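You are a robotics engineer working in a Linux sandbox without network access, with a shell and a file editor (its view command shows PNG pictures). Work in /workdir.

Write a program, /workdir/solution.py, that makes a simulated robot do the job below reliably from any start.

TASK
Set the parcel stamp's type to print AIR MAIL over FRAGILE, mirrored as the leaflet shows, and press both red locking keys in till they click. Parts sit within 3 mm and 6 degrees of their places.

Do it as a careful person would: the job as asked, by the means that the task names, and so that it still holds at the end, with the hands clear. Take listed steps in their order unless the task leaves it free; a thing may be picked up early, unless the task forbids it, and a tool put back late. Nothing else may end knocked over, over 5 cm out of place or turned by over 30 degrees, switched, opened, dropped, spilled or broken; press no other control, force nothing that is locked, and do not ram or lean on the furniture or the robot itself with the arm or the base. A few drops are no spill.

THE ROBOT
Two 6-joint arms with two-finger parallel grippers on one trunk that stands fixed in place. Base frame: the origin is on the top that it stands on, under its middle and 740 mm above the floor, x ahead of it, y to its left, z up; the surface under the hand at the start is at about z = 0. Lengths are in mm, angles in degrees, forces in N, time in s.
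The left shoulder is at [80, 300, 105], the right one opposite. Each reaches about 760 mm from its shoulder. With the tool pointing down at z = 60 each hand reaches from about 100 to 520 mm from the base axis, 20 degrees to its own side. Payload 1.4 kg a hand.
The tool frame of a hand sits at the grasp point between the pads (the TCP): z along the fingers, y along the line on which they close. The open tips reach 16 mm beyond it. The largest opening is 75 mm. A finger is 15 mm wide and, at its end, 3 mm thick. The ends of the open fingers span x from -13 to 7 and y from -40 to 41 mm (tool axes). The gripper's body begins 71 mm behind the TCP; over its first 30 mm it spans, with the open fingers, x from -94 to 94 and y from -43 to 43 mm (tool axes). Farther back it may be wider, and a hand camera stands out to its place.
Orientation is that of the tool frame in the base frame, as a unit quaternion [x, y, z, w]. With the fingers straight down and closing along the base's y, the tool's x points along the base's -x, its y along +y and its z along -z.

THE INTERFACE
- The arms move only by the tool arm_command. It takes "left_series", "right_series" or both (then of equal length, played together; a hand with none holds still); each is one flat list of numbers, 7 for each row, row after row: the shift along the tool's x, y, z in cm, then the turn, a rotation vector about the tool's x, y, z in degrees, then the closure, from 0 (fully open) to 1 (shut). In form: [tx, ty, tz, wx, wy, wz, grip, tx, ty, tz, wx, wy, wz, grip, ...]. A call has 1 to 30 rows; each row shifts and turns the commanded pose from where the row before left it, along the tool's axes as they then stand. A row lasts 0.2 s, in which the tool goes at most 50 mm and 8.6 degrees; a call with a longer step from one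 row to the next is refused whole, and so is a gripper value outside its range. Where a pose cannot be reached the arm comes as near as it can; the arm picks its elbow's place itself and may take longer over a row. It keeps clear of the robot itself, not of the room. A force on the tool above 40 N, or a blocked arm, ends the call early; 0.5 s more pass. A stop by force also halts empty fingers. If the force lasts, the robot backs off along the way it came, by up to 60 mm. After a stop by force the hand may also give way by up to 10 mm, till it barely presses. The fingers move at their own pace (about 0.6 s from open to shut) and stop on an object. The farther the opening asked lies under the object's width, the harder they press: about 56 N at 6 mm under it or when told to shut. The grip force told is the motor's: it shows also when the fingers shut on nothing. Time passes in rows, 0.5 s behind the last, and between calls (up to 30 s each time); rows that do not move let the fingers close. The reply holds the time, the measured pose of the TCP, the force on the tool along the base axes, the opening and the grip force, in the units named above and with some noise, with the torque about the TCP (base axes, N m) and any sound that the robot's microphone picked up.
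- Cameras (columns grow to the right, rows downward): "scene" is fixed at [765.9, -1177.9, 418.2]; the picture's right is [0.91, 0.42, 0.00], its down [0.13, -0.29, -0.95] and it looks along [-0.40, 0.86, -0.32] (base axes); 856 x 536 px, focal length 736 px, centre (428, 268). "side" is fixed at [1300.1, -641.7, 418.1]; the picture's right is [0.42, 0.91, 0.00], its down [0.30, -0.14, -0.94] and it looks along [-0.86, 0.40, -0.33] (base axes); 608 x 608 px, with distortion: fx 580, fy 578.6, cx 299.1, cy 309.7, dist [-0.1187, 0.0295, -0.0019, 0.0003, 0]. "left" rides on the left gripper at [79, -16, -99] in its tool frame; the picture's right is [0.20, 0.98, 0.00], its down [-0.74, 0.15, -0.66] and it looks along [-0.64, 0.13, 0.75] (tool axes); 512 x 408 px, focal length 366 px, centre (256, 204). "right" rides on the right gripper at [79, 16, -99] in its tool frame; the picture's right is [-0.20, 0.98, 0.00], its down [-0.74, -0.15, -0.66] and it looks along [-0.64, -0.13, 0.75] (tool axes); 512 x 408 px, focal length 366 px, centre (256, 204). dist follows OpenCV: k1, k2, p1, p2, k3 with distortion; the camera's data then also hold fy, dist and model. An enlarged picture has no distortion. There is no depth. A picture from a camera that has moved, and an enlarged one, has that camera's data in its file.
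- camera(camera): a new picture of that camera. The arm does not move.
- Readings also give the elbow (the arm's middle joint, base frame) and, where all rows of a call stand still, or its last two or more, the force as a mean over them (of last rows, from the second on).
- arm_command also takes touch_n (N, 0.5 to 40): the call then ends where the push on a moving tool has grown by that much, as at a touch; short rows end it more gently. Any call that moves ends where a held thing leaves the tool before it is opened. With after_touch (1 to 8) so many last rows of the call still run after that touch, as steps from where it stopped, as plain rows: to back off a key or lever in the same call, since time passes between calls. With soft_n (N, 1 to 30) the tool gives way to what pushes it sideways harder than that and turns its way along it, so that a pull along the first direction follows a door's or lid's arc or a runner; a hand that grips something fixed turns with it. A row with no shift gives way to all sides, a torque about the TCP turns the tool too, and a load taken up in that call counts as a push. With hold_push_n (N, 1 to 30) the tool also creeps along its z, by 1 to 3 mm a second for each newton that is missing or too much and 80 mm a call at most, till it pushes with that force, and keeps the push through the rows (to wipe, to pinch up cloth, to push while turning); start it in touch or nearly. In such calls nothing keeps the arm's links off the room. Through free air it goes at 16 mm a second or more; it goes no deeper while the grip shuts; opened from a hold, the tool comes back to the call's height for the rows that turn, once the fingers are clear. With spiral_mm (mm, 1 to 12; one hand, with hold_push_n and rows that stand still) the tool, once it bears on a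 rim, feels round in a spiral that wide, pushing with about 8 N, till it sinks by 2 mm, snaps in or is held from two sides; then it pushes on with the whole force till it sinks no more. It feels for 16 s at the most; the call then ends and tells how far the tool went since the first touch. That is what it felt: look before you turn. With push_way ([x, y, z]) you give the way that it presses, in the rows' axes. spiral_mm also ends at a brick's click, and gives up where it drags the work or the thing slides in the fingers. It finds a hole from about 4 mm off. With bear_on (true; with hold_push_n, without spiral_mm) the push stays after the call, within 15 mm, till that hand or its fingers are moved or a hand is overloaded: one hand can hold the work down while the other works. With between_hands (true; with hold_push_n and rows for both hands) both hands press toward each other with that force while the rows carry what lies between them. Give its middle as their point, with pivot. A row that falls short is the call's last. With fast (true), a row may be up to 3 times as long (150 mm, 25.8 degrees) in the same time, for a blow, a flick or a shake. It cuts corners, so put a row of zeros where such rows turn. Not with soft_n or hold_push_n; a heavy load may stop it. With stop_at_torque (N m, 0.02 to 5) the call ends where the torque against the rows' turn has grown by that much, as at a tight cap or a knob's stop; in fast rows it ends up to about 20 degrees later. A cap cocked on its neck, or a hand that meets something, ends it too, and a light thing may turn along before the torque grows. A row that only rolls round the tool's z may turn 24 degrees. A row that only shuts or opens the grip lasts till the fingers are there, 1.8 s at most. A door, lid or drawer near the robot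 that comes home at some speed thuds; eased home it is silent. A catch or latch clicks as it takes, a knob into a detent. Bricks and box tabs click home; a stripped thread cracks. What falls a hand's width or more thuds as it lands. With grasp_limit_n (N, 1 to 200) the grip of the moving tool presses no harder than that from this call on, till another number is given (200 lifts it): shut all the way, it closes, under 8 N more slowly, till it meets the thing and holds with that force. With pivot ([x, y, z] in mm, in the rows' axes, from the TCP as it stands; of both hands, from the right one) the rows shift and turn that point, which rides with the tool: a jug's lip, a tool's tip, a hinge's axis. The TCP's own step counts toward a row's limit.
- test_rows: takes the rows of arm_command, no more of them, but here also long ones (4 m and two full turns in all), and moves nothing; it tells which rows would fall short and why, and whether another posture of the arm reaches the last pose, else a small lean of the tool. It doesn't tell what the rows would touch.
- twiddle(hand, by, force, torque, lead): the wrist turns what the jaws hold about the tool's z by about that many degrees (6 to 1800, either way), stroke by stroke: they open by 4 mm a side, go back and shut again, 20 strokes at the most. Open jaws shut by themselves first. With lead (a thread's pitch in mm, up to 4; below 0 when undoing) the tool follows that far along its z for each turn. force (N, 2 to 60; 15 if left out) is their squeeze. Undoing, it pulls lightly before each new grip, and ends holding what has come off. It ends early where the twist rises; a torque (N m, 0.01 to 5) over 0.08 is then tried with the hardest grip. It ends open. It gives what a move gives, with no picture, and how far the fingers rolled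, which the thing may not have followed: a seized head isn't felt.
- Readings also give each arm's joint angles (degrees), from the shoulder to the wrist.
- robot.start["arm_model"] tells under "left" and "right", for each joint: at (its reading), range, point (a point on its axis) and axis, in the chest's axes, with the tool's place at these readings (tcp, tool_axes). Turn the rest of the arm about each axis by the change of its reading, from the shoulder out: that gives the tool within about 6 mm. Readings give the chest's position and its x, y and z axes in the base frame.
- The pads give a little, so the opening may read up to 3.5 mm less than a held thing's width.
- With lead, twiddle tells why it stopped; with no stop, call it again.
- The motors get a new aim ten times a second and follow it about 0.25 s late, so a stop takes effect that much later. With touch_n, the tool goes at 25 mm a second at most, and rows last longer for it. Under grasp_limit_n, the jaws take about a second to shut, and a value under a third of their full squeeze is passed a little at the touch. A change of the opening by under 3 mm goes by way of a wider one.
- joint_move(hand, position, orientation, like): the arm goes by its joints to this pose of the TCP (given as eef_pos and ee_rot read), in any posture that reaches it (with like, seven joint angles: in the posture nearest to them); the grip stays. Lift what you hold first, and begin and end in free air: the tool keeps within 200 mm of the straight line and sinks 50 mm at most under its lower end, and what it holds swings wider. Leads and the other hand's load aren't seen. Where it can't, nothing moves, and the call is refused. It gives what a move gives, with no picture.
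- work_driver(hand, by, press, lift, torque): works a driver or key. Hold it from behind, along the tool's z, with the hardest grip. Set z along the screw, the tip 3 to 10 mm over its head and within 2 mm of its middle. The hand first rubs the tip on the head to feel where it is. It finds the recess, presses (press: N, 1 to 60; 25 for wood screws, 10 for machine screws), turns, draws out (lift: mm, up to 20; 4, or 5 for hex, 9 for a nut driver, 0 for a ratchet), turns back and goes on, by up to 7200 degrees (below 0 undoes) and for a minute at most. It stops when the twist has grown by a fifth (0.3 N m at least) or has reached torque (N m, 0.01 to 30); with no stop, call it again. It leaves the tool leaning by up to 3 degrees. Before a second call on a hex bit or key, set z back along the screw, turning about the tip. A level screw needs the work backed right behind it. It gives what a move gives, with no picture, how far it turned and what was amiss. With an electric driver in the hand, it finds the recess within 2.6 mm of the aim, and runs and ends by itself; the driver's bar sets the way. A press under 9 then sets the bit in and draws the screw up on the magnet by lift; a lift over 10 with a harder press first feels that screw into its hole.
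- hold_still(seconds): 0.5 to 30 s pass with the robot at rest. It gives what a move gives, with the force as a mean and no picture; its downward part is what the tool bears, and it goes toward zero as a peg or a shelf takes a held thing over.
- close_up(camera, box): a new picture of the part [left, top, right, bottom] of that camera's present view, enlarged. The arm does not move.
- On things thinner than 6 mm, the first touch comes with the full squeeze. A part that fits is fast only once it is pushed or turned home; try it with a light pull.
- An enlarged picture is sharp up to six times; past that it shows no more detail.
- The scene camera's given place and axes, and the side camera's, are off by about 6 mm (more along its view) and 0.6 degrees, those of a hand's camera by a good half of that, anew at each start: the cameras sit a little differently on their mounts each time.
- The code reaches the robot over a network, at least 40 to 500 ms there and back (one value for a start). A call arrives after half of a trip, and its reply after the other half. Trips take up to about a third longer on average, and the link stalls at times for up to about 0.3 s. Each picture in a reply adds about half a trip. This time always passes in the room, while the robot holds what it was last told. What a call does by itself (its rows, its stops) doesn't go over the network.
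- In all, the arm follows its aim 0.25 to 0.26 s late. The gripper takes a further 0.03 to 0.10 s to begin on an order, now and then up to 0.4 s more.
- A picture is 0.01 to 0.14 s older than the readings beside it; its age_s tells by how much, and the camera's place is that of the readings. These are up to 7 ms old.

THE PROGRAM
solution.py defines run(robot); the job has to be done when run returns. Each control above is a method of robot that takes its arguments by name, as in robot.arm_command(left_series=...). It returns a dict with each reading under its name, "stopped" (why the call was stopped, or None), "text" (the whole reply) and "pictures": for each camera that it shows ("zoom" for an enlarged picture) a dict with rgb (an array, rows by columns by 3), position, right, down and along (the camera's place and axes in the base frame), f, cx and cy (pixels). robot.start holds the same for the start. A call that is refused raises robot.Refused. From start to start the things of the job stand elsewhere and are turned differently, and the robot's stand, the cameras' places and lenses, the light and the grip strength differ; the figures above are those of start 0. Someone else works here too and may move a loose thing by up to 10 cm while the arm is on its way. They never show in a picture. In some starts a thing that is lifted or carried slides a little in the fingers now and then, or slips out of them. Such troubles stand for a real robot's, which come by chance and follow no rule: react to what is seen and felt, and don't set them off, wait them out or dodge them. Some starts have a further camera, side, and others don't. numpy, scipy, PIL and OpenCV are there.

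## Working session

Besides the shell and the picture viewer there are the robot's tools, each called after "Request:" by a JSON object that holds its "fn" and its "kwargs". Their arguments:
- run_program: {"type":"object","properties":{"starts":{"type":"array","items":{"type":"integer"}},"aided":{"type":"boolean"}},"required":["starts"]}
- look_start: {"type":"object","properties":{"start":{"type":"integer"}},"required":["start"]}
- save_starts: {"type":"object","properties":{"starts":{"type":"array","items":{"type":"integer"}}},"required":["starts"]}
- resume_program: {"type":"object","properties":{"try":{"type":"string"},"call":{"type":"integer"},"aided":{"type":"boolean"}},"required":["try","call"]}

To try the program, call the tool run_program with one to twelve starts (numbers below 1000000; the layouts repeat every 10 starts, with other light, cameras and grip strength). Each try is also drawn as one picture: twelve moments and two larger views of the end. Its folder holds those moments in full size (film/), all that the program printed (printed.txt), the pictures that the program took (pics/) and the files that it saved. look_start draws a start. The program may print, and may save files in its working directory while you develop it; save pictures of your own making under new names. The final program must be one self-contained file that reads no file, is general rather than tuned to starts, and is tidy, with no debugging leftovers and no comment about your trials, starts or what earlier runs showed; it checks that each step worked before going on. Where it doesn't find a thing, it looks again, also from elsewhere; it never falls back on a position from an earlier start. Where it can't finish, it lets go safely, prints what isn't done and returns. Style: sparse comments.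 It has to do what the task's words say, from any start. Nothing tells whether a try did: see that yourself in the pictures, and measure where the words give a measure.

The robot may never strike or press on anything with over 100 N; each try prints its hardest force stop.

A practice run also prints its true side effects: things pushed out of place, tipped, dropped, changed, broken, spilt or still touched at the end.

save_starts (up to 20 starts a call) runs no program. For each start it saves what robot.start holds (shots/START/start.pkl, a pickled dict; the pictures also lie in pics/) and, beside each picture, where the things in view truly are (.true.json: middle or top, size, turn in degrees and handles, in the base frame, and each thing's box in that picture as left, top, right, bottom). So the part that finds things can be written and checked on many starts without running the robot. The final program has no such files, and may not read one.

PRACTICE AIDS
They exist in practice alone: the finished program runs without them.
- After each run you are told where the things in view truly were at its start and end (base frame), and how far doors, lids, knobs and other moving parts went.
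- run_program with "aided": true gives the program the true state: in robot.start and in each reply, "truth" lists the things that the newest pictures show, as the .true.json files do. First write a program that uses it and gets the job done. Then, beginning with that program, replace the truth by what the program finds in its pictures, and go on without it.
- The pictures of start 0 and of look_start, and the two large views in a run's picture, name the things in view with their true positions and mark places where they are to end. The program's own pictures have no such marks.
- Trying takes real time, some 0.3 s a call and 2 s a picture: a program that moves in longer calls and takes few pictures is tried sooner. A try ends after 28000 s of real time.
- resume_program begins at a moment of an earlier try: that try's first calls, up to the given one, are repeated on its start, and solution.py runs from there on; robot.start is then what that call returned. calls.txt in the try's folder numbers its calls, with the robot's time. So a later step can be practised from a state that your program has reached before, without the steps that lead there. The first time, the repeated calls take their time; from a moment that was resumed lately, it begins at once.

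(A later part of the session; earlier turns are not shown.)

```bash
cd /workdir/src; cat p91_hand.py
```

```text
# ---------------------------------------------------------------- picking up and putting down

TIP = np.array([1.5, 0, 16])  # the middle of the fingertips' end
UP = np.array([0., 0, 1])
FINGER = np.array([(x, 0, z) for z in np.arange(16, -10, -.5) for x in (finger_back(z), 7)])  # its outline
HOVER, RELEASE_OPENING = 45, 31
LOOK_HEIGHTS = (9, 20, 30, HOVER, 75, 110)
SETTING_PITCHES = {1: (24, 16, 32, 6, 40), -1: (0, 12, -12, 24, -24)}  # the camera over the free channel, or the row
FLIPS = ((50, -33), (42, -33), (48, -25), (36, -33))  # pitch on the camera's side, and on the other


def level(v):
    return np.r_[v[:2], 0] / norm(v[:2])


def squared(R):
    """The nearest turn that leaves one axis upright."""
    axis = abs(R[2]).argmax()
    up = R[:, axis] * np.sign(R[2, axis])
    lean = np.cross(up, UP)
    return rot(lean / max(norm(lean), 1e-9) * math.degrees(math.asin(norm(lean)))) @ R


class Grasp:
    """The hand on a resting part. A positive pitch lowers the camera; `release` is the pitch for letting go."""

    def __init__(self, part, closing, pitch, forward=0., rise=0., release=None, final=False, bonus=0., roll=0.):
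        self.part, self.pitch, self.final, self.bonus = part, pitch, final, bonus
        self.release = pitch if release is None else release
        self.closing = level(closing)
        R = np.column_stack([np.cross(self.closing, -UP), self.closing, -UP])
        tip = part.place + forward * R[:, 0] + rise * UP
        R = R @ ry(-pitch) @ rz(roll)
        self.T = pose(R, tip - R @ TIP)
        self.way = (UP - R[:, 2]) / norm(UP - R[:, 2])
        across = abs(R[:, 1] @ part.T[:3, :3])
        self.width, self.skew = across @ part.size, math.degrees(math.acos(min(1, across.max())))
        self.openings, self.loose, self.look = self.width + np.array([16, 10, 5]), False, LOOK_HEIGHTS[0]

    def above(self, distance=None):
        return shift(*self.way * (distance or max(HOVER, self.look))) @ self.T

    def poses(self):
        return [self.T, self.above(15), self.above()]

    def hold(self):
        """The part's pose in the tool's frame."""
        return inv(self.T) @ self.part.T


class Shove(Grasp):
    """The open hand lies flat and rolled, which reaches farthest, and sweeps a part along with its lower finger.

    The sweep's way is turned toward the wrist by `bias`; the fingertip must lie beyond the line of that push."""

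    PLAY = 5

    def __init__(self, part, closing, pitch, roll, opening, bias, length):
        super().__init__(part, closing, pitch, roll=roll)
        side = np.sign(roll)
        self.sweep, self.length, self.openings = rz(side * bias) @ self.closing * side, length, [opening]
        half = abs(self.closing @ part.T[:3, :3]) @ part.size / 2
        tip = part.place + (5.5 + bias / 5) * np.cross(self.closing, UP) - (half + self.PLAY) * side * self.closing
        self.T[:3, 3] = (*tip[:2], part.bottom + 7) - self.T[:3, :3] @ (7, -side * opening / 2, 16)
        self.touching = shift(*self.PLAY * side * self.closing)

    def swept(self, share):
        return shift(*self.sweep * self.length * share)

    def poses(self):
        later = [self.swept(.5) @ self.T, self.swept(1) @ self.T, self.swept(1) @ self.above()]
        return super().poses() + [self.touching @ T for T in later]


class Drag(Grasp):
    """The open hand lies flat and rolled, which reaches farthest; its lower fingertip bears on a part's top to draw it."""

    def __init__(self, part, closing, pitch, roll, opening, beyond, sweep):
        super().__init__(part, closing, pitch, roll=roll)
        tip = (part.place + beyond * np.cross(self.closing, UP))[:2]
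        corner = 7, -np.sign(roll) * (opening / 2 + 3), 16
        self.T[:3, 3] = (*tip, part.corners()[:, 2].max() + 3) - self.T[:3, :3] @ corner
        self.way, self.sweep, self.openings = level(self.way) * .5 + UP, sweep, [opening]

    def poses(self):
        later = [shift(*self.sweep * share - 6 * UP) @ self.T for share in (0, .5, 1)]
        return super().poses() + later + [shift(*self.sweep) @ self.above()]


def setting_grasps(part):
    """Grasps that leave the part's foot free for the channel, and its side free for its neighbour."""
    for T, (side, pitches) in itertools.product(part.frames(), SETTING_PITCHES.items()):
        pitches = [pitch for pitch in pitches if pitch > 0 or part.kind in STROKES]  # else the foot does not show
        for rank, pitch in enumerate(pitches if T[2, 2] > .9 else ()):
            ahead, _, down = ((FINGER - TIP) @ ry(-pitch).T).T
            height = 10.5 + down.max()
            overlap = (-side * ahead[height - down < TYPE_SIZE[2] + LETTER_RISE]).max() - part.size[0] / 2
            forward = side * max(0, overlap + (2.5 if part.kind == KEY else 1.2))
            yield Grasp(part.at(T), side * T[:3, 1], pitch, forward, height - part.size[2] / 2,
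                        final=True, bonus=.15 * side - .07 * rank)


def turning_grasps(part):
    """Grasps from which the part can be tipped so that its face comes nearer to the top."""
    R = part.T[:3, :3]
    faces = [] if R[2, 2] > .5 else [R[:, 2]] if R[2, 2] > -.5 else [R[:, 0], R[:, 1], -R[:, 0], -R[:, 1]]
    for face, (low, high) in itertools.product(faces, FLIPS):
        yield Grasp(part, np.cross(-UP, face), low, release=high, bonus=(low - high) / 80)
        yield Grasp(part, np.cross(UP, face), high, release=low, bonus=(low - high) / 80)


def carrying_grasps(part):
    for axis, side in itertools.product(range(3), (-1, 1)):
        if abs(part.T[2, axis]) < .5:
            for pitch in (10, 25, -5, -20, 38, 46, 52, 56):
                for forward, rise in ((0, 1), (4, 3), (-4, 2), (6, 6))[:4 if pitch > 30 else 3]:
                    yield Grasp(part, side * part.T[:3, axis], pitch, forward, rise, min(pitch, max(pitch - 15, 25)))


def loose_grasps(part):
    """Grasps that are not square to the part. The more askew, the deeper they must be, or they squeeze it out."""
    outward = heading(part.place - BASE)
    ways = [(turn, pitch, 0) for turn in range(0, 360, 10) for pitch in (-20, 0, 20, 35)]
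    ways += itertools.product(range(-30, 31, 5), range(47, 62, 2), (-24, -16, -8, 0, 8, 16, 24, 28, 32))
    for (turn, pitch, roll), (forward, rise) in itertools.product(ways, ((-4, 1), (-4, 5.5), (0, 3), (0, 5.5))):
        grasp = Grasp(part, rz(outward + turn)[:, 1], pitch, forward, rise, roll=roll)
        grasp.loose, grasp.bonus = True, -grasp.skew / 25 - (forward + rise + abs(roll) / 3) / 20
        if abs(wrap(heading(grasp.T[:, 1]) - part.yaw, 90)) + 3 * forward < 18:
            yield grasp


def awkwardness(spots, boxes):
    room, radius = boxes.distance(spots * (1, 1, 0) + (0, 0, 5)), norm(spots[:, :2] - BASE[:2], axis=1)
    return (70 - room).clip(0) / 25 + ((radius - 320) / 120) ** 2


def shoves(part, boxes):
    """Sweeps that bring a far part nearer."""
    outward = part.place - BASE
    for side, turn, bias, length in itertools.product((1, -1), range(0, 33, 8), (10, 20, 30), (18, 30, 50)):
        path = part.place + np.outer((0, .5, 1), rz(heading(outward) + side * (90 + turn + bias))[:, 0] * length)
        gain = -np.diff(awkwardness(path, boxes)).sum()
        if norm(outward) > 560 and gain > 0 and boxes.distance(path[1:] * (1, 1, 0) + (0, 0, 5)).min() > 18:
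            for pitch, roll, opening in itertools.product((62, 67, 71, 74), (44, 52, 60, 70), (42, 65)):
                shove = Shove(part, rz(heading(outward) + side * turn)[:, 1], pitch, side * roll, opening, bias, length)
                shove.bonus = gain + (turn + bias) / 25 - length / 150
                yield shove


def drags(part, boxes):
    """Pulls that bring a far part nearer."""
    outward, sweeps = heading(part.place - BASE), []
    for turn, length in itertools.product(range(90, 271, 15), (15, 25, 40, 60)):
        path = part.place + np.outer(np.linspace(0, length, 5), rz(outward + turn)[:, 0])
        room = boxes.distance(path * (1, 1, 0) + (0, 0, 5))
        if room.min() >= min(18, room[0]):
            sweeps.append((-np.diff(awkwardness(path, boxes)).sum() - length / 150, path[-1] - path[0]))
    for gain, sweep in sorted(sweeps, key=lambda s: -s[0])[:3]:
        for side, turn, pitch, roll, opening, beyond in itertools.product(
                (1, -1), (-16, -6, 4, 14), (62, 68, 74, 80), (55, 70, 82), (45, 70), (0, 5, 10)):
            drag = Drag(part, rz(outward + side * turn)[:, 1], pitch, side * roll, opening, beyond, sweep)
            drag.bonus = gain + beyond / 10
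            if gain > 0 and norm(part.place - BASE) > 560:
                yield drag


class Hand:
    """Gets a part into the grip that suits its place, turning it on the table as often as that takes."""

    def __init__(self, scene):
        self.scene, self.arm = scene, scene.arm
        self.table = np.float32([(0, 0), BASE[:2], scene.stamp[:2, 3]])  # an outline within which the table is sure to be
        self.grasp = None
        self.mishaps = []  # poses of the tool at which something went wrong

    @contextlib.contextmanager
    def attempt(self, T):
        self.mishaps.append(T)
        yield
        self.mishaps.pop()

    def tried(self, T):
        return sum(math.exp(-norm(gap(T, mishap)) ** 2 / 600) for mishap in self.mishaps)

    def hidden(self, part, T, boxes):
        """How much of a part the camera would not see with the tool at a pose."""
        view, points = self.arm.imagine(T), part.place + corners((-8, -8, -8), (8, 8, 8))
        return (boxes.screens(view.eye, points) | (view.project(points)[:, 1] < 10)).mean()

    def choose_look(self, grasp, boxes):
        """Sets the height for the last look on a grasp's way down, and tells how poor that look will be."""
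        poorest = math.inf
        for height in LOOK_HEIGHTS:
            if height / 400 < poorest and (height <= HOVER or self.ease([grasp.above(height)], boxes, grasp.opening)):
                poor = self.hidden(grasp.part, grasp.above(height - 4), boxes) + height / 400
                poorest, grasp.look = min((poorest, grasp.look), (poor, height))
        return poorest

    def ease(self, poses, boxes, opening):
        """From 0 to 2, by the room and the joints' play left in these poses; 0 if one of them cannot be taken."""
        slack = min(self.arm.slack(T) for T in poses)
        if slack < 1:
            return 0
        balls = hand_balls(opening)
        room = 5
        for T in poses:
            room = min(room, boxes.clearance(ik(T), balls))
            if room < 1:
                return 0
        return min(slack, 15) / 15 + room / 5

    def rate(self, grasp, boxes, slot):
        grasp.ease = 0
        for opening, worth in zip(grasp.openings, (1, .9, .8)) if self.arm.slack(grasp.T) >= 1 else ():
            ease = self.ease(grasp.poses(), boxes, opening) * worth
            if ease > grasp.ease:
                grasp.ease, grasp.opening = ease, opening
            if ease > 1.6:
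                break
        if grasp.ease and grasp.final:
            T, pushed = slot @ inv(grasp.hold()), slot @ shift(8) @ inv(grasp.hold())
            ease = self.ease([T, shift(z=35) @ T], boxes, RELEASE_OPENING) if self.arm.slack(pushed) > 1 else 0
            grasp.ease = min(grasp.ease, ease and .6 + ease)
        return grasp.ease

    def useful_grasps(self, part):
        return list(turning_grasps(part)) or (list(setting_grasps(part)) if part.kind else [])

    def plan(self, part, slot, first_rank, inertia):
        """The best way to handle a part, from the most useful rank that has one, and where to let go of it."""
        boxes, here = self.scene.obstacles(part), ik(self.arm.goal)
        self.table = cv2.convexHull(np.float32([*self.table, *(part.place[:2] for part in self.scene.parts)]))[:, 0]

        def merit(grasp):
            tried = self.tried(grasp.T) + (self.tried(slot @ inv(grasp.hold())) if grasp.final else 0)
            turn = abs(ik(grasp.T) - here).max()
            return grasp.ease + grasp.bonus - inertia * turn - .6 * tried - 2 * self.choose_look(grasp, boxes)

        useful = [] if self.scene.on_stamp(part.place) else self.useful_grasps(part)
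        ranks = useful, carrying_grasps(part), loose_grasps(part), drags(part, boxes)
        for rank, grasps in list(enumerate(ranks))[first_rank:]:
            possible = (g for g in grasps if self.rate(g, boxes, slot) and self.tried(g.T) < 1.9)
            ranked = sorted(possible, key=merit, reverse=True)[:40]
            allowed = (g for g in ranked if self.scene.route(g.above(), g.opening, [shift(z=-1.5) @ g.T]))
            for grasp in itertools.islice(allowed, 6):
                if grasp.final or isinstance(grasp, Drag):
                    return grasp, rank
                grasp.rest = self.towing_place(grasp, boxes) if grasp.loose else self.resting_place(grasp, boxes, slot)
                if grasp.rest is not None:
                    return grasp, rank
        self.mishaps.clear()
        raise Setback("the part is out of reach")

    def on_table(self, spot, margin):
        return spot[0] > 60 and cv2.pointPolygonTest(self.table, tuple(spot[:2]), True) > margin

    def free_spots(self, boxes, near):
        """Places of bare table, the handiest first."""
        scene = self.scene
        spots = scene.spots[~scene.unseen & (norm(scene.spots - BASE, axis=1) < 540)]
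        spots = np.array([spot for spot in spots if self.on_table(spot, 10)] + [near])
        spots = spots[boxes.distance(spots * (1, 1, 0) + (0, 0, 5)) > 32]
        chosen = []
        for spot in spots[np.argsort(norm(spots - near, axis=1) / 250 + awkwardness(spots, boxes))]:
            if all(norm(spot - other) > 55 for other in chosen):
                chosen.append(spot)
        return chosen[:14]

    def resting_place(self, grasp, boxes, slot, least=0):
        """The tool's pose for putting a part down so that the next grasp is an easy one."""
        hold, best = grasp.hold(), (least, None)
        tipped = grasp.T[:3, :3] @ ry(grasp.pitch - grasp.release)
        for count, spot in enumerate(self.free_spots(boxes, grasp.part.place)):
            for turn in range(0, 360, 15):
                T = self.over_table(pose(rz(turn) @ tipped, spot - rz(turn) @ tipped @ hold[:3, 3]), grasp.part.at(hold))
                ease = self.ease([T, shift(z=HOVER) @ T], boxes, grasp.width + 12)
                if ease <= max(0, best[0]):
                    continue
                after = grasp.part.at(pose(squared((T @ hold)[:3, :3]), (T @ hold)[:3, 3]))
                after.T[2, 3] -= after.bottom
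                if after.kind is None and after.T[2, 2] > -.5:
                    after.kind = BLANK
                ease = self.next_ease(after, boxes, slot, ease)
                best = max(best, (ease - abs(wrap(turn)) / 2000, T), key=lambda b: b[0])
            if best[0] > max(.3, 1.6 - .15 * count):
                break
        return best[1]

    def towing_place(self, grasp, boxes):
        """The tool's pose, turned as it is, for putting a loosely held part down in a handier place."""
        place = grasp.part.place
        spots = np.array([place + rz(turn)[:, 0] * length for turn in range(0, 360, 15) for length in (50, 80, 110, 140)])
        gains = awkwardness(place[None], boxes) - awkwardness(spots, boxes)
        for spot in spots[np.argsort(-gains)][:(gains > 0).sum()]:
            T = shift(*spot - place) @ grasp.T
            if self.on_table(spot, -25) and boxes.distance(np.array([(*spot[:2], 5)]))[0] > 25:
                if self.ease([T, shift(z=25) @ T], boxes, grasp.opening):
                    return T
        return None

    def next_ease(self, part, boxes, slot, enough):
        grasps, best = self.useful_grasps(part), 0
        for grasp in grasps:
            best = max(best, self.rate(grasp, boxes, slot) + min(0, grasp.bonus))
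            if best >= enough:
                break
        return min(best, enough) if grasps else enough

    @staticmethod
    def over_table(T, held):
        """The pose at which a held part just touches the table."""
        return shift(z=-apply(T @ held.T, corners(-held.size / 2, held.size / 2))[:, 2].min()) @ T

    def follow(self, grasp, part):
        """The same grasp on a part that has been measured anew."""
        frame = min(part.frames(), key=lambda T: gap(T, grasp.part.T)[1])
        if gap(frame, grasp.part.T)[1] > 15 or part.kind != grasp.part.kind:
            raise Setback("the part does not lie as it seemed")
        turn = wrap(heading(frame[:3, :3] @ grasp.part.T[:3, :3].T @ grasp.closing) - heading(grasp.closing))
        move = pose(rz(turn), frame[:3, 3]) @ shift(*-grasp.part.place)
        grasp.T, grasp.part, grasp.closing = move @ grasp.T, part.at(frame), rz(turn) @ grasp.closing

    def find_again(self, part):
        """A close look at a part and at what lies around it."""
        scene, kind = self.scene, part.kind
        self.arm.steady()
        found = scene.reread(part, lenient=self.hidden(part, self.arm.T, scene.obstacles(part)) > .2)
        if not found:
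            scene.lose(part)
        for other in scene.parts:
            if found and other is not part and norm(other.place - part.place) < 50:
                scene.reread(other)
        scene.observe(self.arm.look(), scene.on_stamp(part.place))
        if not found or part not in scene.parts or part.kind != kind:
            raise Setback("the part is not where it was")

    def approach(self, part, slot):
        """Hovers over a part till the plan for it holds in a close look."""
        rank = 0
        for looks in range(5):
            grasp, rank = self.plan(part, slot, rank if looks > 1 else 0, (1 + looks ** 2) / 400)
            grasp.part = grasp.part.at(grasp.part.T)
            distance, angle = gap(self.arm.goal, grasp.above())
            if looks and distance < 14 and angle < 12:
                return grasp
            with self.attempt(grasp.T):
                self.scene.travel(grasp.above(), grasp.opening)
                self.find_again(part)
        raise Setback("no grasp holds")

    def close_in(self, grasp, part):
        """From the hover down to the part, with a last look on the way."""
        arm, scene = self.arm, self.scene
        arm.set_jaws(grasp.opening)
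        stopped = arm.line(grasp.above(max(30, grasp.look)), 20) or arm.line(grasp.above(grasp.look), 12)
        arm.steady()
        try:
            if stopped or not scene.reread(part, lenient=True):
                raise Setback(stopped or "the part is not between the fingers")
            self.follow(grasp, part)
        except Setback:
            arm.line(grasp.above())
            raise
        if grasp.look > LOOK_HEIGHTS[0]:
            arm.nudge(grasp.above(LOOK_HEIGHTS[0]), mm=12)
        arm.settle(grasp.T, .8)

    def shove(self, shove, part):
        arm, start = self.arm, self.arm.goal
        stopped = arm.play(line_steps(start, shove.touching @ start, 3)
                           + line_steps(shove.touching @ start, shove.swept(1) @ shove.touching @ start, 5))
        part.T = shove.swept(1) @ pose(rz(wrap(heading(shove.closing) - part.yaw, 90)) @ part.T[:3, :3], part.place)
        arm.line(shift(*shove.way * HOVER) @ inv(shove.touching) @ arm.goal, 15)
        if stopped:
            raise Setback(stopped)

    def drag(self, drag, part):
        arm, bearing = self.arm, shift(z=-14) @ self.arm.goal
        stopped = arm.line(bearing, 3) or arm.line(shift(*drag.sweep) @ bearing, 4)
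        part.T = shift(*drag.sweep) @ part.T
        arm.line(shift(z=HOVER + 10) @ arm.goal, 12)
        if stopped:
            raise Setback(stopped)

    def take(self, grasp, part):
        arm, scene = self.arm, self.scene
        hold = inv(arm.T) @ grasp.part.T
        arm.jaws(0)
        across = abs(hold[1, :3]).argmax()
        narrowest, widest = (part.size.min(), grasp.width) if grasp.loose else (part.size[across],) * 2
        if not narrowest - 3.5 < arm.opening < widest + 2.5:
            arm.jaws(grasp.opening)
            arm.line(grasp.above())
            scene.lose(part)
            raise Setback("the fingers missed the part")
        lean = np.cross(hold[:3, across] * np.sign(hold[1, across]), (0, 1, 0)) * (not grasp.loose)
        part.T = pose(rot(np.degrees(lean)) @ hold[:3, :3], hold[:3, 3] * (1, 0, 1))
        scene.parts.remove(part)
        scene.held, self.grasp = part, grasp
        arm.line(grasp.above(30 if grasp.loose else HOVER), 20)
        self.check_hold()

    def feel_hold(self):
        if self.arm.opening < 8:
            self.scene.lose(self.scene.held.at(self.arm.T), 200)
            self.scene.held, self.scene.stamp_in_doubt = None, True
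            raise Setback("the part slipped out")

    def check_hold(self):
        """Measures how the held part sits; False if the picture does not show that."""
        arm, part = self.arm, self.scene.held
        self.feel_hold()
        if self.grasp.loose:
            return False
        T, quality = fit_held(arm.zoom(apply(arm.T, part.place), 52), self.scene.white, part)
        if quality > 1:
            part.T = T
        return quality > 1

    def put_down(self, T):
        arm, scene = self.arm, self.scene
        scene.travel(shift(z=25) @ T)
        self.check_hold()
        part = scene.held
        T = self.over_table(T, part)
        arm.line(shift(z=-1) @ T, 10)
        self.let_go(max(arm.opening, self.grasp.width) + 12)
        part.T = pose(squared(part.T[:3, :3]), part.place)
        part.T[2, 3] -= part.bottom
        scene.parts.append(part)

    def let_go(self, opening):
        arm, part = self.arm, self.scene.held
        part.T, self.scene.held = arm.T @ part.T, None
        arm.jaws(opening)
        way = UP - arm.goal[:3, 2]
        arm.line(shift(*way / norm(way) * HOVER) @ arm.goal, 20)

    def lay_aside(self, slot):
        """Puts the held part back on the table."""
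        scene, grasp = self.scene, self.grasp
        rest = self.resting_place(grasp, scene.obstacles(), slot, least=-1)
        if rest is None:
            raise Setback("no room to put the part down")
        self.put_down(rest)

    def fetch(self, part, slot):
        """One pick: True if the part is now held as it is to be set. One that lies on the stamp goes to the table."""
        grasp = self.approach(part, slot)
        with self.attempt(grasp.T):
            self.close_in(grasp, part)
            (self.drag if isinstance(grasp, Drag) else self.take)(grasp, part)
        if self.scene.held and not grasp.final:
            self.put_down(grasp.rest)
        return grasp.final
```

```bash
cd /workdir/src; cat p92_set.py p93_run.py
```

```text
# ---------------------------------------------------------------- setting the type

TEXT = ([*"AIR", BLANK, *"MAIL", KEY], [*"FRAGILE", KEY])  # each row from the end at the stamp's +x
GIVE = .1  # mm that the arm bends, unread, for each newton
HARDEST_PRESS, HARDEST_PUSH = 22, 13
MOST_LEAD = 13  # how far the aim may run ahead of the soft arm


def slot_of(row, index):
    """A part's place in the stamp's frame, with the type pushed to one end and the key to the other."""
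    middle, half = CHANNELS[row]
    if TEXT[row][index] == KEY:
        return shift(KEY_SIZE[0] / 2 - half, middle, KEY_SIZE[2] / 2 - CHANNEL_DEPTH)
    return shift(half - TYPE_SIZE[0] * (index + .5), middle, TYPE_SIZE[2] / 2 - CHANNEL_DEPTH)


def play_of(row):
    return 2 * CHANNELS[row][1] - sum(size_of(kind)[0] for kind in TEXT[row])


class Setter:
    """Sets a held part in its channel. Places are in the stamp's frame, as the last close look showed it."""

    def __init__(self, hand):
        self.hand, self.scene, self.arm = hand, hand.scene, hand.arm
        self.stamp = self.scene.stamp
        self.tight = [False] * len(TEXT)

    def held_at(self):
        return inv(self.stamp) @ self.arm.T @ self.scene.held.T

    def tool_for(self, T):
        return self.stamp @ T @ inv(self.scene.held.T)

    def move(self, x=0., z=0., mm=3):
        return self.arm.line(shift(*self.stamp[:3, :3] @ (x, 0, z)) @ self.arm.goal, mm)

    def fit_stamp(self, view):
        scene, bare = self.scene, copy.copy(view)
        if scene.held:
            bare.hide(scene.held.at(view.hand @ scene.held.T).corners(), 6)
        return fit_rails(bare, scene.stamp, sum(scene.rows, []))

    def measure(self, slot):
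        """A close look at the stamp around a slot; None if the rails do not show where they should."""
        scene = self.scene
        view = self.arm.zoom(apply(scene.stamp, (slot[0, 3], slot[1, 3] / 3, 0)) + 12 * level(self.arm.T[:3, 0]), 115)
        fit = self.fit_stamp(view)
        if fit.quality() < .4:
            return None
        self.stamp, seen = fit.T, inv(scene.stamp) @ fit.T
        scene.stamp = scene.stamp @ pose(rz(heading(seen[:, 0])), (0, seen[1, 3], 0))  # the rails tell little else
        return view

    def stands(self, view, part):
        """Whether a picture shows a part upright in its place, with the right letter the right way round."""
        if view is None:
            return False
        colour, lettered = part_colours(view, self.scene.white)[part.kind == KEY], part.kind in STROKES
        others = [other.at(self.stamp @ other.T).box() for row in self.scene.rows for other in row if other is not part]
        rails = [(self.stamp, (-90, y - 9, -9), (90, y + 9, -.5)) for y in (-40, 0, 40)]
        ends = [(self.stamp, (-90, y - 11, -9), (-half - .5, y + 11, -.5)) for y, half in CHANNELS]
        view.screen = Boxes(others + rails + ends)
        fits = [fit_cuboid(view, colour, self.stamp @ shift(x) @ part.T, part.size, lettered, (4, .6, .5, .3, .5, .6),
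                           self.stamp[:3, :3]) for x in (0, -3, 3, -6)]
        for fit in sorted(fits, key=Fit.quality, reverse=True)[:3]:
            if fit.quality() > .45 and apply(inv(self.stamp), fit.T[:3, 3])[2] < part.place[2] + 3:
                if lettered:
                    letter, T = read_letter(view, fit.T) or (None, fit.T)
                    if letter == part.kind and gap(T, fit.T)[1] < 90:
                        return True
                else:
                    top = apply(fit.T, face_corners(part.size * (.6, .7, 1), 2, 1))
                    if sample(colour * view.free, view.project(np.vstack([top, top.mean(0)]))).mean() > .6:
                        return True
        return False

    def check_grip(self, slot):
        """Makes sure that the fingers, as they hold the part now, will stay off the rails and the neighbours."""
        T, balls = self.tool_for(slot), hand_balls(17)
        rails = Boxes([(self.stamp @ shift(z=-2), *box) for box in STAMP_BOXES] + self.scene.leaflet)
        types = Boxes([part.at(self.stamp @ part.T).box() for row in self.scene.rows for part in row] + self.scene.leaflet)
        if self.arm.slack(T) < 0 or min(rails.clearance(ik(T), balls), types.clearance(ik(T), balls) + .8) < 0:
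            raise Setback("the part has shifted in the fingers")

    def hover(self, T, slot):
        """Brings the part over a place, and measures both the grip and the stamp there."""
        hand, scene = self.hand, self.scene
        self.stamp = scene.stamp
        self.check_grip(slot)
        scene.travel(self.tool_for(shift(z=CHANNEL_DEPTH + 28) @ T))
        scene.stamp_in_doubt = True
        for height in (19, 28, 38):
            hand.feel_hold()
            self.arm.line(self.tool_for(shift(z=CHANNEL_DEPTH + height) @ T), 8)
            if hand.check_hold() and self.measure(slot):
                self.check_grip(slot)
                return
        raise Setback("the part or the stamp is not as it was")

    def sink(self, depth):
        """Goes down through what should be free air."""
        end, steps = self.arm.T[2, 3] - depth, math.ceil(depth / 8)
        for left in range(steps)[::-1]:
            if self.move(z=-depth / steps, mm=4) or self.arm.T[2, 3] > end + left * depth / steps + 4:
                raise Setback("something is in the way")

    def steer(self, T, tries, mm=40):
        """Nudges the part toward a pose in all but the way of the channel."""
        self.hand.feel_hold()
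        self.arm.settle(self.tool_for(shift(self.held_at()[0, 3] - T[0, 3]) @ T), .6, tries, mm=mm)
        self.hand.feel_hold()

    def slide(self, x):
        """Eases the part along over the channel, to a place or up against what stands before that."""
        for least, most in ((.7, 20), (1.5, 3)):
            missing = x - self.held_at()[0, 3]
            if abs(missing) > least and self.move(x=np.clip(missing, -most, most)):
                raise Setback("the part is stuck")
            self.hand.feel_hold()

    def push(self, distance):
        """Pushes along the channel by so much, or till the hand stalls; then takes the strain off."""
        arm, sign = self.arm, np.sign(distance)
        way, start = sign * self.stamp[:3, 0], arm.T

        def lead():
            return way @ (arm.goal - arm.T)[:3, 3]

        for most in (20, 5, 5, 5, 5):
            missing = abs(distance) - way @ (arm.T - start)[:3, 3]
            if missing < .7 or lead() > MOST_LEAD or -way @ arm.force > HARDEST_PUSH:
                break
            if self.move(x=sign * min(missing + 1, most)):
                break
        if lead() > 5:
            self.move(x=sign * (4 - lead()))

    def press(self, T):
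        """Lowers the part onto a place from just above the rails; gives the height at which it bears."""
        above = shift(z=CHANNEL_DEPTH + 4) @ T
        if self.held_at()[2, 3] < above[2, 3] - 2:
            self.move(z=self.tool_for(above)[2, 3] - self.arm.goal[2, 3], mm=6)
        self.steer(above, 2)
        self.slide(T[0, 3])
        self.steer(above, 3)
        self.steer(shift(z=-3) @ T, 1, mm=3)
        return self.held_at()[2, 3] + GIVE * max(0, self.arm.force[2])

    def seat(self, T, offsets):
        """Tries a place and others close by till the part goes down between the rails, then eases off."""
        arm, highest = self.arm, -math.inf
        self.sink(self.held_at()[2, 3] - T[2, 3] - CHANNEL_DEPTH - 4)
        for offset in offsets:
            height = self.press(shift(*offset) @ T) - T[2, 3]
            highest = max(highest, height)
            if height < 4 or height < min(6, highest - 5):
                self.move(z=max(0, arm.T[2, 3] - arm.goal[2, 3] - 1))
                return
        raise Setback("the part does not go into the channel")

    def set_block(self, row, slot):
        """The block comes down well away from its neighbour, and slides up to it in the channel."""
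        self.hover(shift(-13) @ slot, slot)
        self.seat(shift(-8.5) @ slot, [(0, y) for y in (0, -1.8, 1.8, -3.5, 3.5)])
        self.push(max(1, slot[0, 3] + 2.5 - self.held_at()[0, 3]))
        self.release(row, slot)

    def set_key(self, row, slot):
        """The key comes in from the side, and goes down along the last block."""
        self.tight[row] = False
        self.hover(shift(-9) @ slot, shift(play_of(row) + .8) @ slot)
        self.seat(shift(play_of(row)) @ slot, [(0, 0), (2, 1.8), (2, -1.8), (3.5, 0), (-2, 0)])
        self.push(min(-1, slot[0, 3] - 2 - self.held_at()[0, 3]))
        self.release(row, slot)

    def release(self, row, slot):
        """Lets go, and counts the part as set if it is seen to stand in its place."""
        scene, part = self.scene, self.scene.held
        self.arm.jaws(RELEASE_OPENING)
        scene.held, part.T = None, slot
        scene.rows[row].append(part)
        for rise in (30, 15, 20):
            self.move(z=rise, mm=12)
            if self.stands(self.measure(slot), part):
                scene.stamp_in_doubt = False
                return
            self.arm.set_jaws(55)
        scene.rows[row].pop()
        raise Setback("the part does not stand in the channel")

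    def come_over(self, ways, slot, opening, height):
        """Takes the empty hand to some height above the handiest of these poses; gives that pose."""
        scene, boxes, here = self.scene, self.scene.obstacles(), ik(self.arm.goal)

        def merit(T):
            ease = self.hand.ease([scene.stamp @ shift(z=z) @ T for z in (8, 30)], boxes, opening)
            cramped = self.arm.slack(scene.stamp @ T) < 7
            return ease and 6 + ease - 3 * cramped - abs(ik(scene.stamp @ T) - here).max() / 100

        T = max(ways, key=merit)
        scene.travel(scene.stamp @ shift(z=30) @ T, opening)
        self.arm.line(scene.stamp @ shift(z=height + 5) @ T, 8)
        if not self.measure(slot):
            self.stamp = scene.stamp
        self.arm.settle(self.stamp @ shift(z=height) @ T)
        return T

    def draw(self, block, distance, offset=0):
        """Takes a set block by its sides and pushes it along the channel; False if the fingers do not find it."""
        arm, ways = self.arm, itertools.product((-1, 1), (10, 20))
        ways = [shift(offset) @ Grasp(block, np.array([0, side, 0]), pitch, 0, 3).T for side, pitch in ways]
        self.come_over(ways, block.T, RELEASE_OPENING, 14)
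        self.sink(14)
        arm.jaws(0)
        gripped = abs(arm.opening - TYPE_SIZE[1]) < 3
        if gripped:
            self.push(distance)
        arm.jaws(RELEASE_OPENING)
        self.move(z=25, mm=12)
        return gripped

    def tighten(self, row):
        """Closes up a row, to make room for its key."""
        self.scene.stamp_in_doubt = True
        self.tight[row] = self.draw(self.scene.rows[row][-1], 14, -5)
        if not self.tight[row]:
            raise Setback("the last block is not in its place")
        self.scene.stamp_in_doubt = False

    def justify(self, row):
        """Takes the row by a middle block and draws its second half up to the key, which shares out the play."""
        half = self.scene.rows[row][4:-1]
        if not self.draw(half[0], -play_of(row) - 1):
            return False
        for block in half:
            block.T = shift(-play_of(row)) @ block.T
        return True

    def review(self):
        """Finds the stamp again, how far its open row still stands, and what lies loose on it."""
        scene = self.scene
        row, standing = next((row for row in scene.rows if row and row[-1].kind != KEY), []), set()
        for looks in (1, 2, 3):
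            view, self.stamp = scene.view_stamp()
            for part in row:
                if part not in standing and self.stands(self.arm.zoom(apply(self.stamp, part.place), 65), part):
                    standing.add(part)
            if len(standing) == len(row):
                break
        row[:] = itertools.takewhile(standing.__contains__, row)
        scene.observe(view, on_stamp=True)
        scene.stamp_in_doubt = False

    def lock(self, row, along):
        """Presses on the key with the shut fingertips; True if it clicks."""
        arm, key = self.arm, self.scene.rows[row][-1]
        heard, turns = arm.clicks, [rz(turn) @ DOWN @ ry(-pitch) for turn in range(0, 360, 30) for pitch in (20, 30)]
        self.come_over([pose(R, key.place + (along, 0, KEY_SIZE[2] / 2) - R @ (7, 0, 16)) for R in turns], key.T, 0, 7)
        above = arm.goal
        for _ in range(9):
            if arm.clicks > heard or arm.force[2] > HARDEST_PRESS or self.move(z=-2.5):
                break
        arm.line(shift(z=20) @ above, 8)
        return arm.clicks > heard


# ---------------------------------------------------------------- the job

class Unfinished(Exception):
    """The job cannot go on."""


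class Job:
    def __init__(self, robot):
        self.arm = Arm(robot)
        self.scene = Scene(self.arm)
        self.troubles = Setback, robot.Refused, ValueError, cv2.error  # the last two come of fits to useless pictures
        self.hand = self.setter = None
        self.locked = [False] * len(TEXT)
        self.resurveys = 0

    def persist(self, step, tries):
        """Repeats a step till it reports success, and recovers from each setback."""
        troubled = False
        for _ in range(tries):
            try:
                if troubled:
                    self.recover()
                troubled = False
                if step():
                    return True
            except self.troubles:
                troubled = True
        return False

    def recover(self):
        """Gets the hand clear and empty, and the stamp known again."""
        arm, scene = self.arm, self.scene
        if arm.T[2, 3] < 140:
            arm.line(shift(z=25) @ arm.T, 10)
        if scene.held:
            self.hand.feel_hold()
            self.hand.lay_aside(scene.stamp @ slot_of(0, 4))
        if scene.stamp_in_doubt:
            self.setter.review()

    def survey(self):
        scene = self.scene
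        if not self.hand:
            scene.find_leaflet(scene.calibrate())
            self.hand = Hand(scene)
            self.setter = Setter(self.hand)
        while scene.search(3):
            pass
        return True

    def name_blank(self):
        """A block is the blank if it has no letter on any side, or none on top while all letters are found."""
        scene = self.scene
        known = [part.kind for part in scene.parts + scene.set_parts()]
        wanted = [kind for row in TEXT for kind in row if kind in STROKES]
        complete = all(known.count(kind) >= wanted.count(kind) for kind in wanted)
        for part in sorted((part for part in scene.parts if part.kind is None), key=lambda part: -len(part.bare)):
            unseen = part.unseen_faces()
            if not len(unseen) or complete and unseen[0, 2] < .5 and len(part.bare) > 1:
                part.kind = BLANK
                part.face_toward(UP)
                return True
        return False

    def find(self, kind):
        """The part to pick next: a stray on the stamp, one of a kind, or a block to turn over for its letter."""
        scene = self.scene
        for _ in range(50):
            strays = [part for part in scene.parts if scene.on_stamp(part.place)]
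            if strays:
                return min(strays, key=lambda part: 300 * part.setbacks + part.place @ scene.stamp[:3, 0])
            alike = [part for part in scene.parts if part.kind == kind]
            if alike:
                return min(alike, key=lambda part: 300 * part.setbacks + norm(part.place - scene.stamp[:3, 3]))
            unread = [part for part in scene.parts if part.kind is None and kind != KEY]
            unread.sort(key=lambda part: (part.setbacks, norm(part.place - self.arm.T[:3, 3])))
            if any(scene.inspect(part) for part in unread) or kind == BLANK and self.name_blank() or scene.search(.3):
                continue
            for part in unread:
                if len(part.unseen_faces()) and part.setbacks < 3:
                    part.face_toward(part.unseen_faces()[0])
                    return part
            if self.resurveys == 3:
                raise Unfinished(f"no {kind} is to be found")
            self.resurveys += 1
            scene.unseen[:] = True
            self.setter.review()
        raise Setback("the search goes on too long")

    def step(self, row, count):
        """One pick toward the next place in a row; True once the row holds so many parts."""
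        scene = self.scene
        index = len(scene.rows[row])
        kind, slot = TEXT[row][index], slot_of(row, index)
        part, heard = self.find(kind), self.arm.clicks
        if len(scene.rows[row]) < index:
            return False
        if kind == KEY and not self.setter.tight[row] and not scene.on_stamp(part.place):
            self.setter.tighten(row)
        part.setbacks += 1
        part.looks = 0
        if self.hand.fetch(part, scene.stamp @ slot):
            with self.hand.attempt(scene.stamp @ slot @ inv(part.T)):
                (self.setter.set_key if kind == KEY else self.setter.set_block)(row, slot)
            self.locked[row] = kind == KEY and self.arm.clicks > heard
        part.setbacks -= 1
        return len(scene.rows[row]) == count

    def lock(self, row):
        self.locked[row] = self.locked[row] or any(self.setter.lock(row, along) for along in (-.5, 2, -3))
        return self.locked[row]

    def work(self):
        self.arm.park_left()
        self.arm.line(polar(0, 300, 170, 5))
        if not self.persist(self.survey, 4):
            raise Unfinished("the stamp cannot be found")
        for row, text in enumerate(TEXT):
            for count, kind in enumerate(text, 1):
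                if not self.persist(lambda: self.step(row, count), 30):
                    raise Unfinished(f"the {kind} of row {row + 1} cannot be set")
            if not self.persist(lambda: self.setter.justify(row), 3):
                print(f"Row {row + 1} is not evened out.")
            self.persist(lambda: self.lock(row), 3)

    def withdraw(self):
        """Puts down what the hand holds, and takes it away from the stamp."""
        self.scene.stamp_in_doubt = False
        if self.scene.held:
            self.recover()
        boxes = self.scene.obstacles()
        rests = [polar(azimuth, 320, 190, 22) for azimuth in (-35, -10, 15, -60)]
        rests += [shift(z=rise) @ self.arm.goal for rise in (70, 50, 30)]
        return any(self.scene.roomy(T, boxes) and self.scene.reaches(T) for T in rests)

    def report(self):
        for row, text in enumerate(TEXT):
            missing = text[len(self.scene.rows[row]):]
            if missing:
                print(f"Row {row + 1} still lacks: {', '.join(missing)}.")
            elif not self.locked[row]:
                print(f"The key of row {row + 1} has not clicked.")


def run(robot):
    job = Job(robot)
    try:
        job.work()
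    except Unfinished as reason:
        print(f"Not done: {reason}.")
    if not job.persist(job.withdraw, 4):
        print("The hand is not withdrawn.")
    job.report()
```

```bash
cd /workdir/dev; cat build.py dbg.py watch.py e23.py ck.py pics.py
```

```text
import sys,glob,base64
args=sys.argv[1:]; ck=[a for a in args if a.endswith('.z')]
parts=sorted(glob.glob('/workdir/src/p[0-9]*.py'))+['/workdir/dev/'+a for a in args if a not in ck]
s=''.join(open(p).read() for p in parts)
if ck: s+='\nSTATE="%s"\n'%base64.b64encode(open(ck[0],'rb').read()).decode()
compile(s,'solution.py','exec'); open('/workdir/solution.py','w').write(s)


import pickle,time
class Dbg:
    LOG=[]; tag=None; t0=0; truth={}
def note(*a):
    print(f'[{len(Dbg.LOG)} c{Dbg.calls} {time.process_time()-Dbg.t0:.0f}s]',*[np.round(x,2) if isinstance(x,(np.ndarray,float,np.floating)) else x for x in a])
class Spy:
    def __init__(s,robot): s.r=robot; s.start=robot.start; s.Refused=robot.Refused; Dbg.calls=0; Dbg.t0=time.process_time()
    def __getattr__(s,k):
        f=getattr(s.r,k)
        def g(**kw):
            Dbg.calls+=1; r=f(**kw)
            Dbg.text=r.get('text','')
            if r.get('truth'): Dbg.truth=r['truth']
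            return r
        return g
_look=Arm.look
def _lk(s,box=None):
    v=_look(s,box); Dbg.LOG.append(dict(T=v.T,told=v.told,open=v.opening,tag=Dbg.tag,hand=v.hand,call=Dbg.calls)); return v
Arm.look=_lk
def pdesc(p):
    up=abs(p.T[2,:3]).argmax()
    return f"{p.kind}@{p.place.round().astype(int).tolist()} {'xyz'[up]}{'+' if p.T[2,up]>0 else '-'} yaw{heading(p.T[:,0 if up else 1]):.0f}"
def dump(sc,name='log.pkl'):
    arm=sc.arm
    pickle.dump(dict(log=Dbg.LOG,white=sc.white,stamp=sc.stamp,leaflet=sc.leaflet,x=arm.calibration.x,mount=arm.calibration.mount,trays=sc.trays,green=sc.green,unseen=sc.unseen,parts=[(p.kind,p.T,p.bare) for p in sc.parts]),open(name,'wb'))
import io,base64,zlib
class _P(pickle.Pickler):
    def persistent_id(s,o):
        if isinstance(o,Spy): return 'robot'
        if isinstance(o,type) and o.__name__=='Refused': return 'Refused'
        if isinstance(o,type) and globals().get(o.__name__) is o and o.__module__==Spy.__module__: return o.__name__
        if isinstance(o,np.ndarray) and o.ndim==3 and o.shape[:2]==(408,512): return 'none'
def checkpoint(obj):
    f=io.BytesIO(); _P(f,4).dump((obj,Dbg.calls)); open(f'ck_{Dbg.calls:04d}.z','wb').write(zlib.compress(f.getvalue()))
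def restore(robot):
    class U(pickle.Unpickler):
        def persistent_load(s,n): return robot if n=='robot' else robot.Refused if n=='Refused' else None if n=='none' else globals()[n]
    obj,Dbg.calls=U(io.BytesIO(zlib.decompress(base64.b64decode(STATE)))).load(); return obj
STATE=None
def watch(cls,name,fmt=None):
    f=getattr(cls,name)
    def g(s,*a,**k):
        try: r=f(s,*a,**k)
        except Setback as e: note('!',name,e); raise
        x=fmt(s,r,*a,**k) if fmt else [r]
        if x: note(name,*x)
        return r
    setattr(cls,name,g)
watch(Scene,'reread',lambda s,r,p,**k:(r,pdesc(p),round(p.bottom,1)))
watch(Scene,'lose',lambda s,r,p,*a:(pdesc(p),))
watch(Scene,'inspect',lambda s,r,p:r and (pdesc(p),sorted(p.bare)))
watch(Setter,'review',lambda s,r:(s.scene.stamp[:3,3].round(1),[len(r) for r in s.scene.rows],[pdesc(p) for p in s.scene.parts if s.scene.on_stamp(p.place)]))
watch(Setter,'tighten')
_push=Setter.push
def _pu(s,d):
    T=s.arm.T; c=Dbg.calls; _push(s,d); note('push',d,'went',(s.arm.T-T)[:3,3]@s.stamp[:3,:3],'calls',Dbg.calls-c,'F',(s.arm.force@s.stamp[:3,:3]).round())
Setter.push=_pu
def _pl(s,r,p,*a):
    g=r[0]
    return (p.kind,f'rank{r[1]} final={g.final} b{g.bonus:.2f} p{g.pitch}>{g.release} o{g.opening:.0f} e{g.ease:.1f} look{g.look}'+(f' LOOSE skew{g.skew:.0f} {ik(g.T).round()} {(g.rest-g.T)[:2,3].round()}' if g.loose else f' DRAG {wrap(heading(g.sweep)-heading(p.place-BASE)):.0f} L{norm(g.sweep):.0f} turn{wrap(heading(g.closing)-90-heading(p.place-BASE)):.0f} {ik(g.T).round()}' if isinstance(g,Drag) else ''))
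watch(Hand,'plan',_pl)
watch(Hand,'drag',lambda s,r,g,p:(pdesc(p),'r',round(norm((p.place-BASE)[:2]))))
Dbg.q=[0]
def _wrap(name,pick):
    f=globals()[name]
    def g(*a,**k):
        r=f(*a,**k); Dbg.q.append(pick(r)); return r
    globals()[name]=g
_wrap('fit_held',lambda r:r[1]); _wrap('fit_rails',lambda r:r.quality())
_fc=fit_cuboid
def fit_cuboid(*a,**k):
    r=_fc(*a,**k); Dbg.fits=getattr(Dbg,'fits',[])[-3:]+[r]; return r
watch(Hand,'check_hold',lambda s,q,*a:(Dbg.q[-1],s.arm.opening,s.scene.held.place.round(1),np.degrees(np.arcsin((s.arm.T@s.scene.held.T)[2,:3].clip(-1,1))).round()))
watch(Setter,'press',lambda s,h,T:(T[:2,3].round(1),'h',h,s.held_at()[:2,3].round(1),'F',s.arm.force[2]))
watch(Setter,'measure',lambda s,v,*a:(bool(v),Dbg.q[-1],apply(inv(Dbg.S0),s.stamp[:3,3]).round(1),heading(s.stamp[:,0]),'side%+.0f'%-(level(s.arm.T[:3,0])@s.stamp[:3,0])))
watch(Setter,'slide',lambda s,r,x:(x,s.held_at()[:3,3].round(1),'F',(s.arm.force@s.stamp[:3,:3]).round()))
def _sf(s,r,v,p):
    f=max(Dbg.fits,key=Fit.quality); return (p.kind,str(r),(apply(inv(s.stamp),f.T[:3,3])-p.place).round(1),'q',f.quality())
watch(Setter,'stands',_sf)
watch(Setter,'justify',lambda s,r,*a:(str(r),))
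watch(Setter,'sink',lambda s,r,d:None)
watch(Scene,'travel',lambda s,r,*a,**k:None)
watch(Hand,'put_down',lambda s,r,T:(pdesc(s.scene.parts[-1]),))
watch(Setter,'lock',lambda s,r,*a:(str(r),a))
watch(Job,'find',lambda s,r,k:(k,pdesc(r)))
watch(Job,'recover')
def _sv(s,r):
    Dbg.S0=s.scene.stamp; checkpoint(s); return [pdesc(p) for p in s.scene.parts]
watch(Job,'survey',_sv)
_step=Job.step
def _st(s,*a):
    try: return _step(s,*a)
    except s.troubles as e:
        note('!! SETBACK',e)
        if not isinstance(e,Setback): import traceback; print('BUG',traceback.format_exc()[-700:])
        raise
Job.step=_st
_note=Arm.note
def _nt(s,r):
    _note(s,r)
    if r.get('stopped'): note('STOP',r['stopped'][:110])
    for l in r.get('text','').splitlines():
        if not l.startswith(('left','right_','right joints','stop','chest','clock')) and l.strip() and 'pic' not in l and (l!=getattr(Dbg,'last',0) or 'heard' in l): note('TEXT',l[:150]); Dbg.last=l
Arm.note=_nt
_allows=Arm.allows
def _al(s,*a):
    r=_allows(s,*a)
    if not r: note('refused',Dbg.text[:260].replace('\n',' '))
    return r
Arm.allows=_al
_run=run
def run(robot):
    _init=Job.__init__
    def init(s,r): _init(s,r); Dbg.job=s
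    Job.__init__=init
    try: _run(Spy(robot))
    finally: dump(Dbg.job.scene); note('END',[len(r) for r in Dbg.job.scene.rows],Dbg.job.locked)


def tru(p):
    t=[x for x in Dbg.truth if 'block' in x['name'] or 'key' in x['name']]
    x=min(t,key=lambda x:norm(np.array(x['centre'])-p.place)) if t else None
    return x and (x['name'][:9],x['centre'],x['yaw'],x['tilt'])
WANT=[(788,-525),(809,-281)]
def run(robot):
    if STATE: job=restore(Spy(robot))
    else:
        job=Job(Spy(robot)); job.arm.park_left(); job.arm.line(polar(0,300,170,5)); job.persist(job.survey,3)
    sc,arm,hand=job.scene,job.arm,job.hand; Dbg.S0=sc.stamp; slot=sc.stamp@slot_of(0,4)
    try:
      todo=[min(sc.parts,key=lambda p:norm(p.place[:2]-xy)) for xy in WANT]
      note('TODO',[pdesc(p) for p in todo])
      for part in todo:
        note('=====',pdesc(part))
        for k in range(9):
            try:
                if part not in sc.parts: part=min(sc.parts,key=lambda p:norm(p.place-part.place)); note('now',pdesc(part))
                if part.kind is None:
                    part.looks=0
                    if sc.inspect(part): continue
                    if job.name_blank(): continue
                    if len(part.unseen_faces()): part.face_toward(part.unseen_faces()[0])
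                if hand.fetch(part,slot): note('FINAL'); hand.lay_aside(slot); break
                Dbg.truth=robot.camera(camera='scene').get('truth') or []; Dbg.calls+=1; note('truth',tru(part))
            except job.troubles as e:
                note('!! SETBACK',e); job.recover()
    finally: dump(sc)
from lib import *
import zlib,io
class FakeRobot:
    class Refused(Exception): pass
def loadck(path):
    class U(pickle.Unpickler):
        def persistent_load(s,n): return FakeRobot if n=='robot' else FakeRobot.Refused if n=='Refused' else None if n=='none' else globals()[n]
    obj,calls=U(io.BytesIO(zlib.decompress(open(path,'rb').read()))).load(); return obj
def pdesc(p):
    up=abs(p.T[2,:3]).argmax()
    return f"{p.kind}@{p.place.round().astype(int).tolist()} {'xyz'[up]}{'+' if p.T[2,up]>0 else '-'} yaw{heading(p.T[:,0 if up else 1]):.0f}"
import sys,glob,cv2
from mont import mont
run=sys.argv[1]; F=[f for f in sorted(glob.glob(f'/workdir/runs/{run}*/pics/*.png'),key=lambda f:int(f.split('/')[-1].split('_')[0])) if '/000_' not in f]
idx=[]
for a in sys.argv[2].split(','):
    idx+=list(range(int(a.split(':')[0]),int(a.split(':')[1])+1)) if ':' in a else [int(a)]
ims=[]
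for i in idx:
    im=cv2.imread(F[i-1 if i>0 else i]); cv2.putText(im,str(i),(4,22),0,.8,(0,0,255),2); ims.append(im)
cols=int(sys.argv[3]) if len(sys.argv)>3 else 3
mont(ims,cols,'/workdir/v/a.png',int(sys.argv[4]) if len(sys.argv)>4 else None)
```

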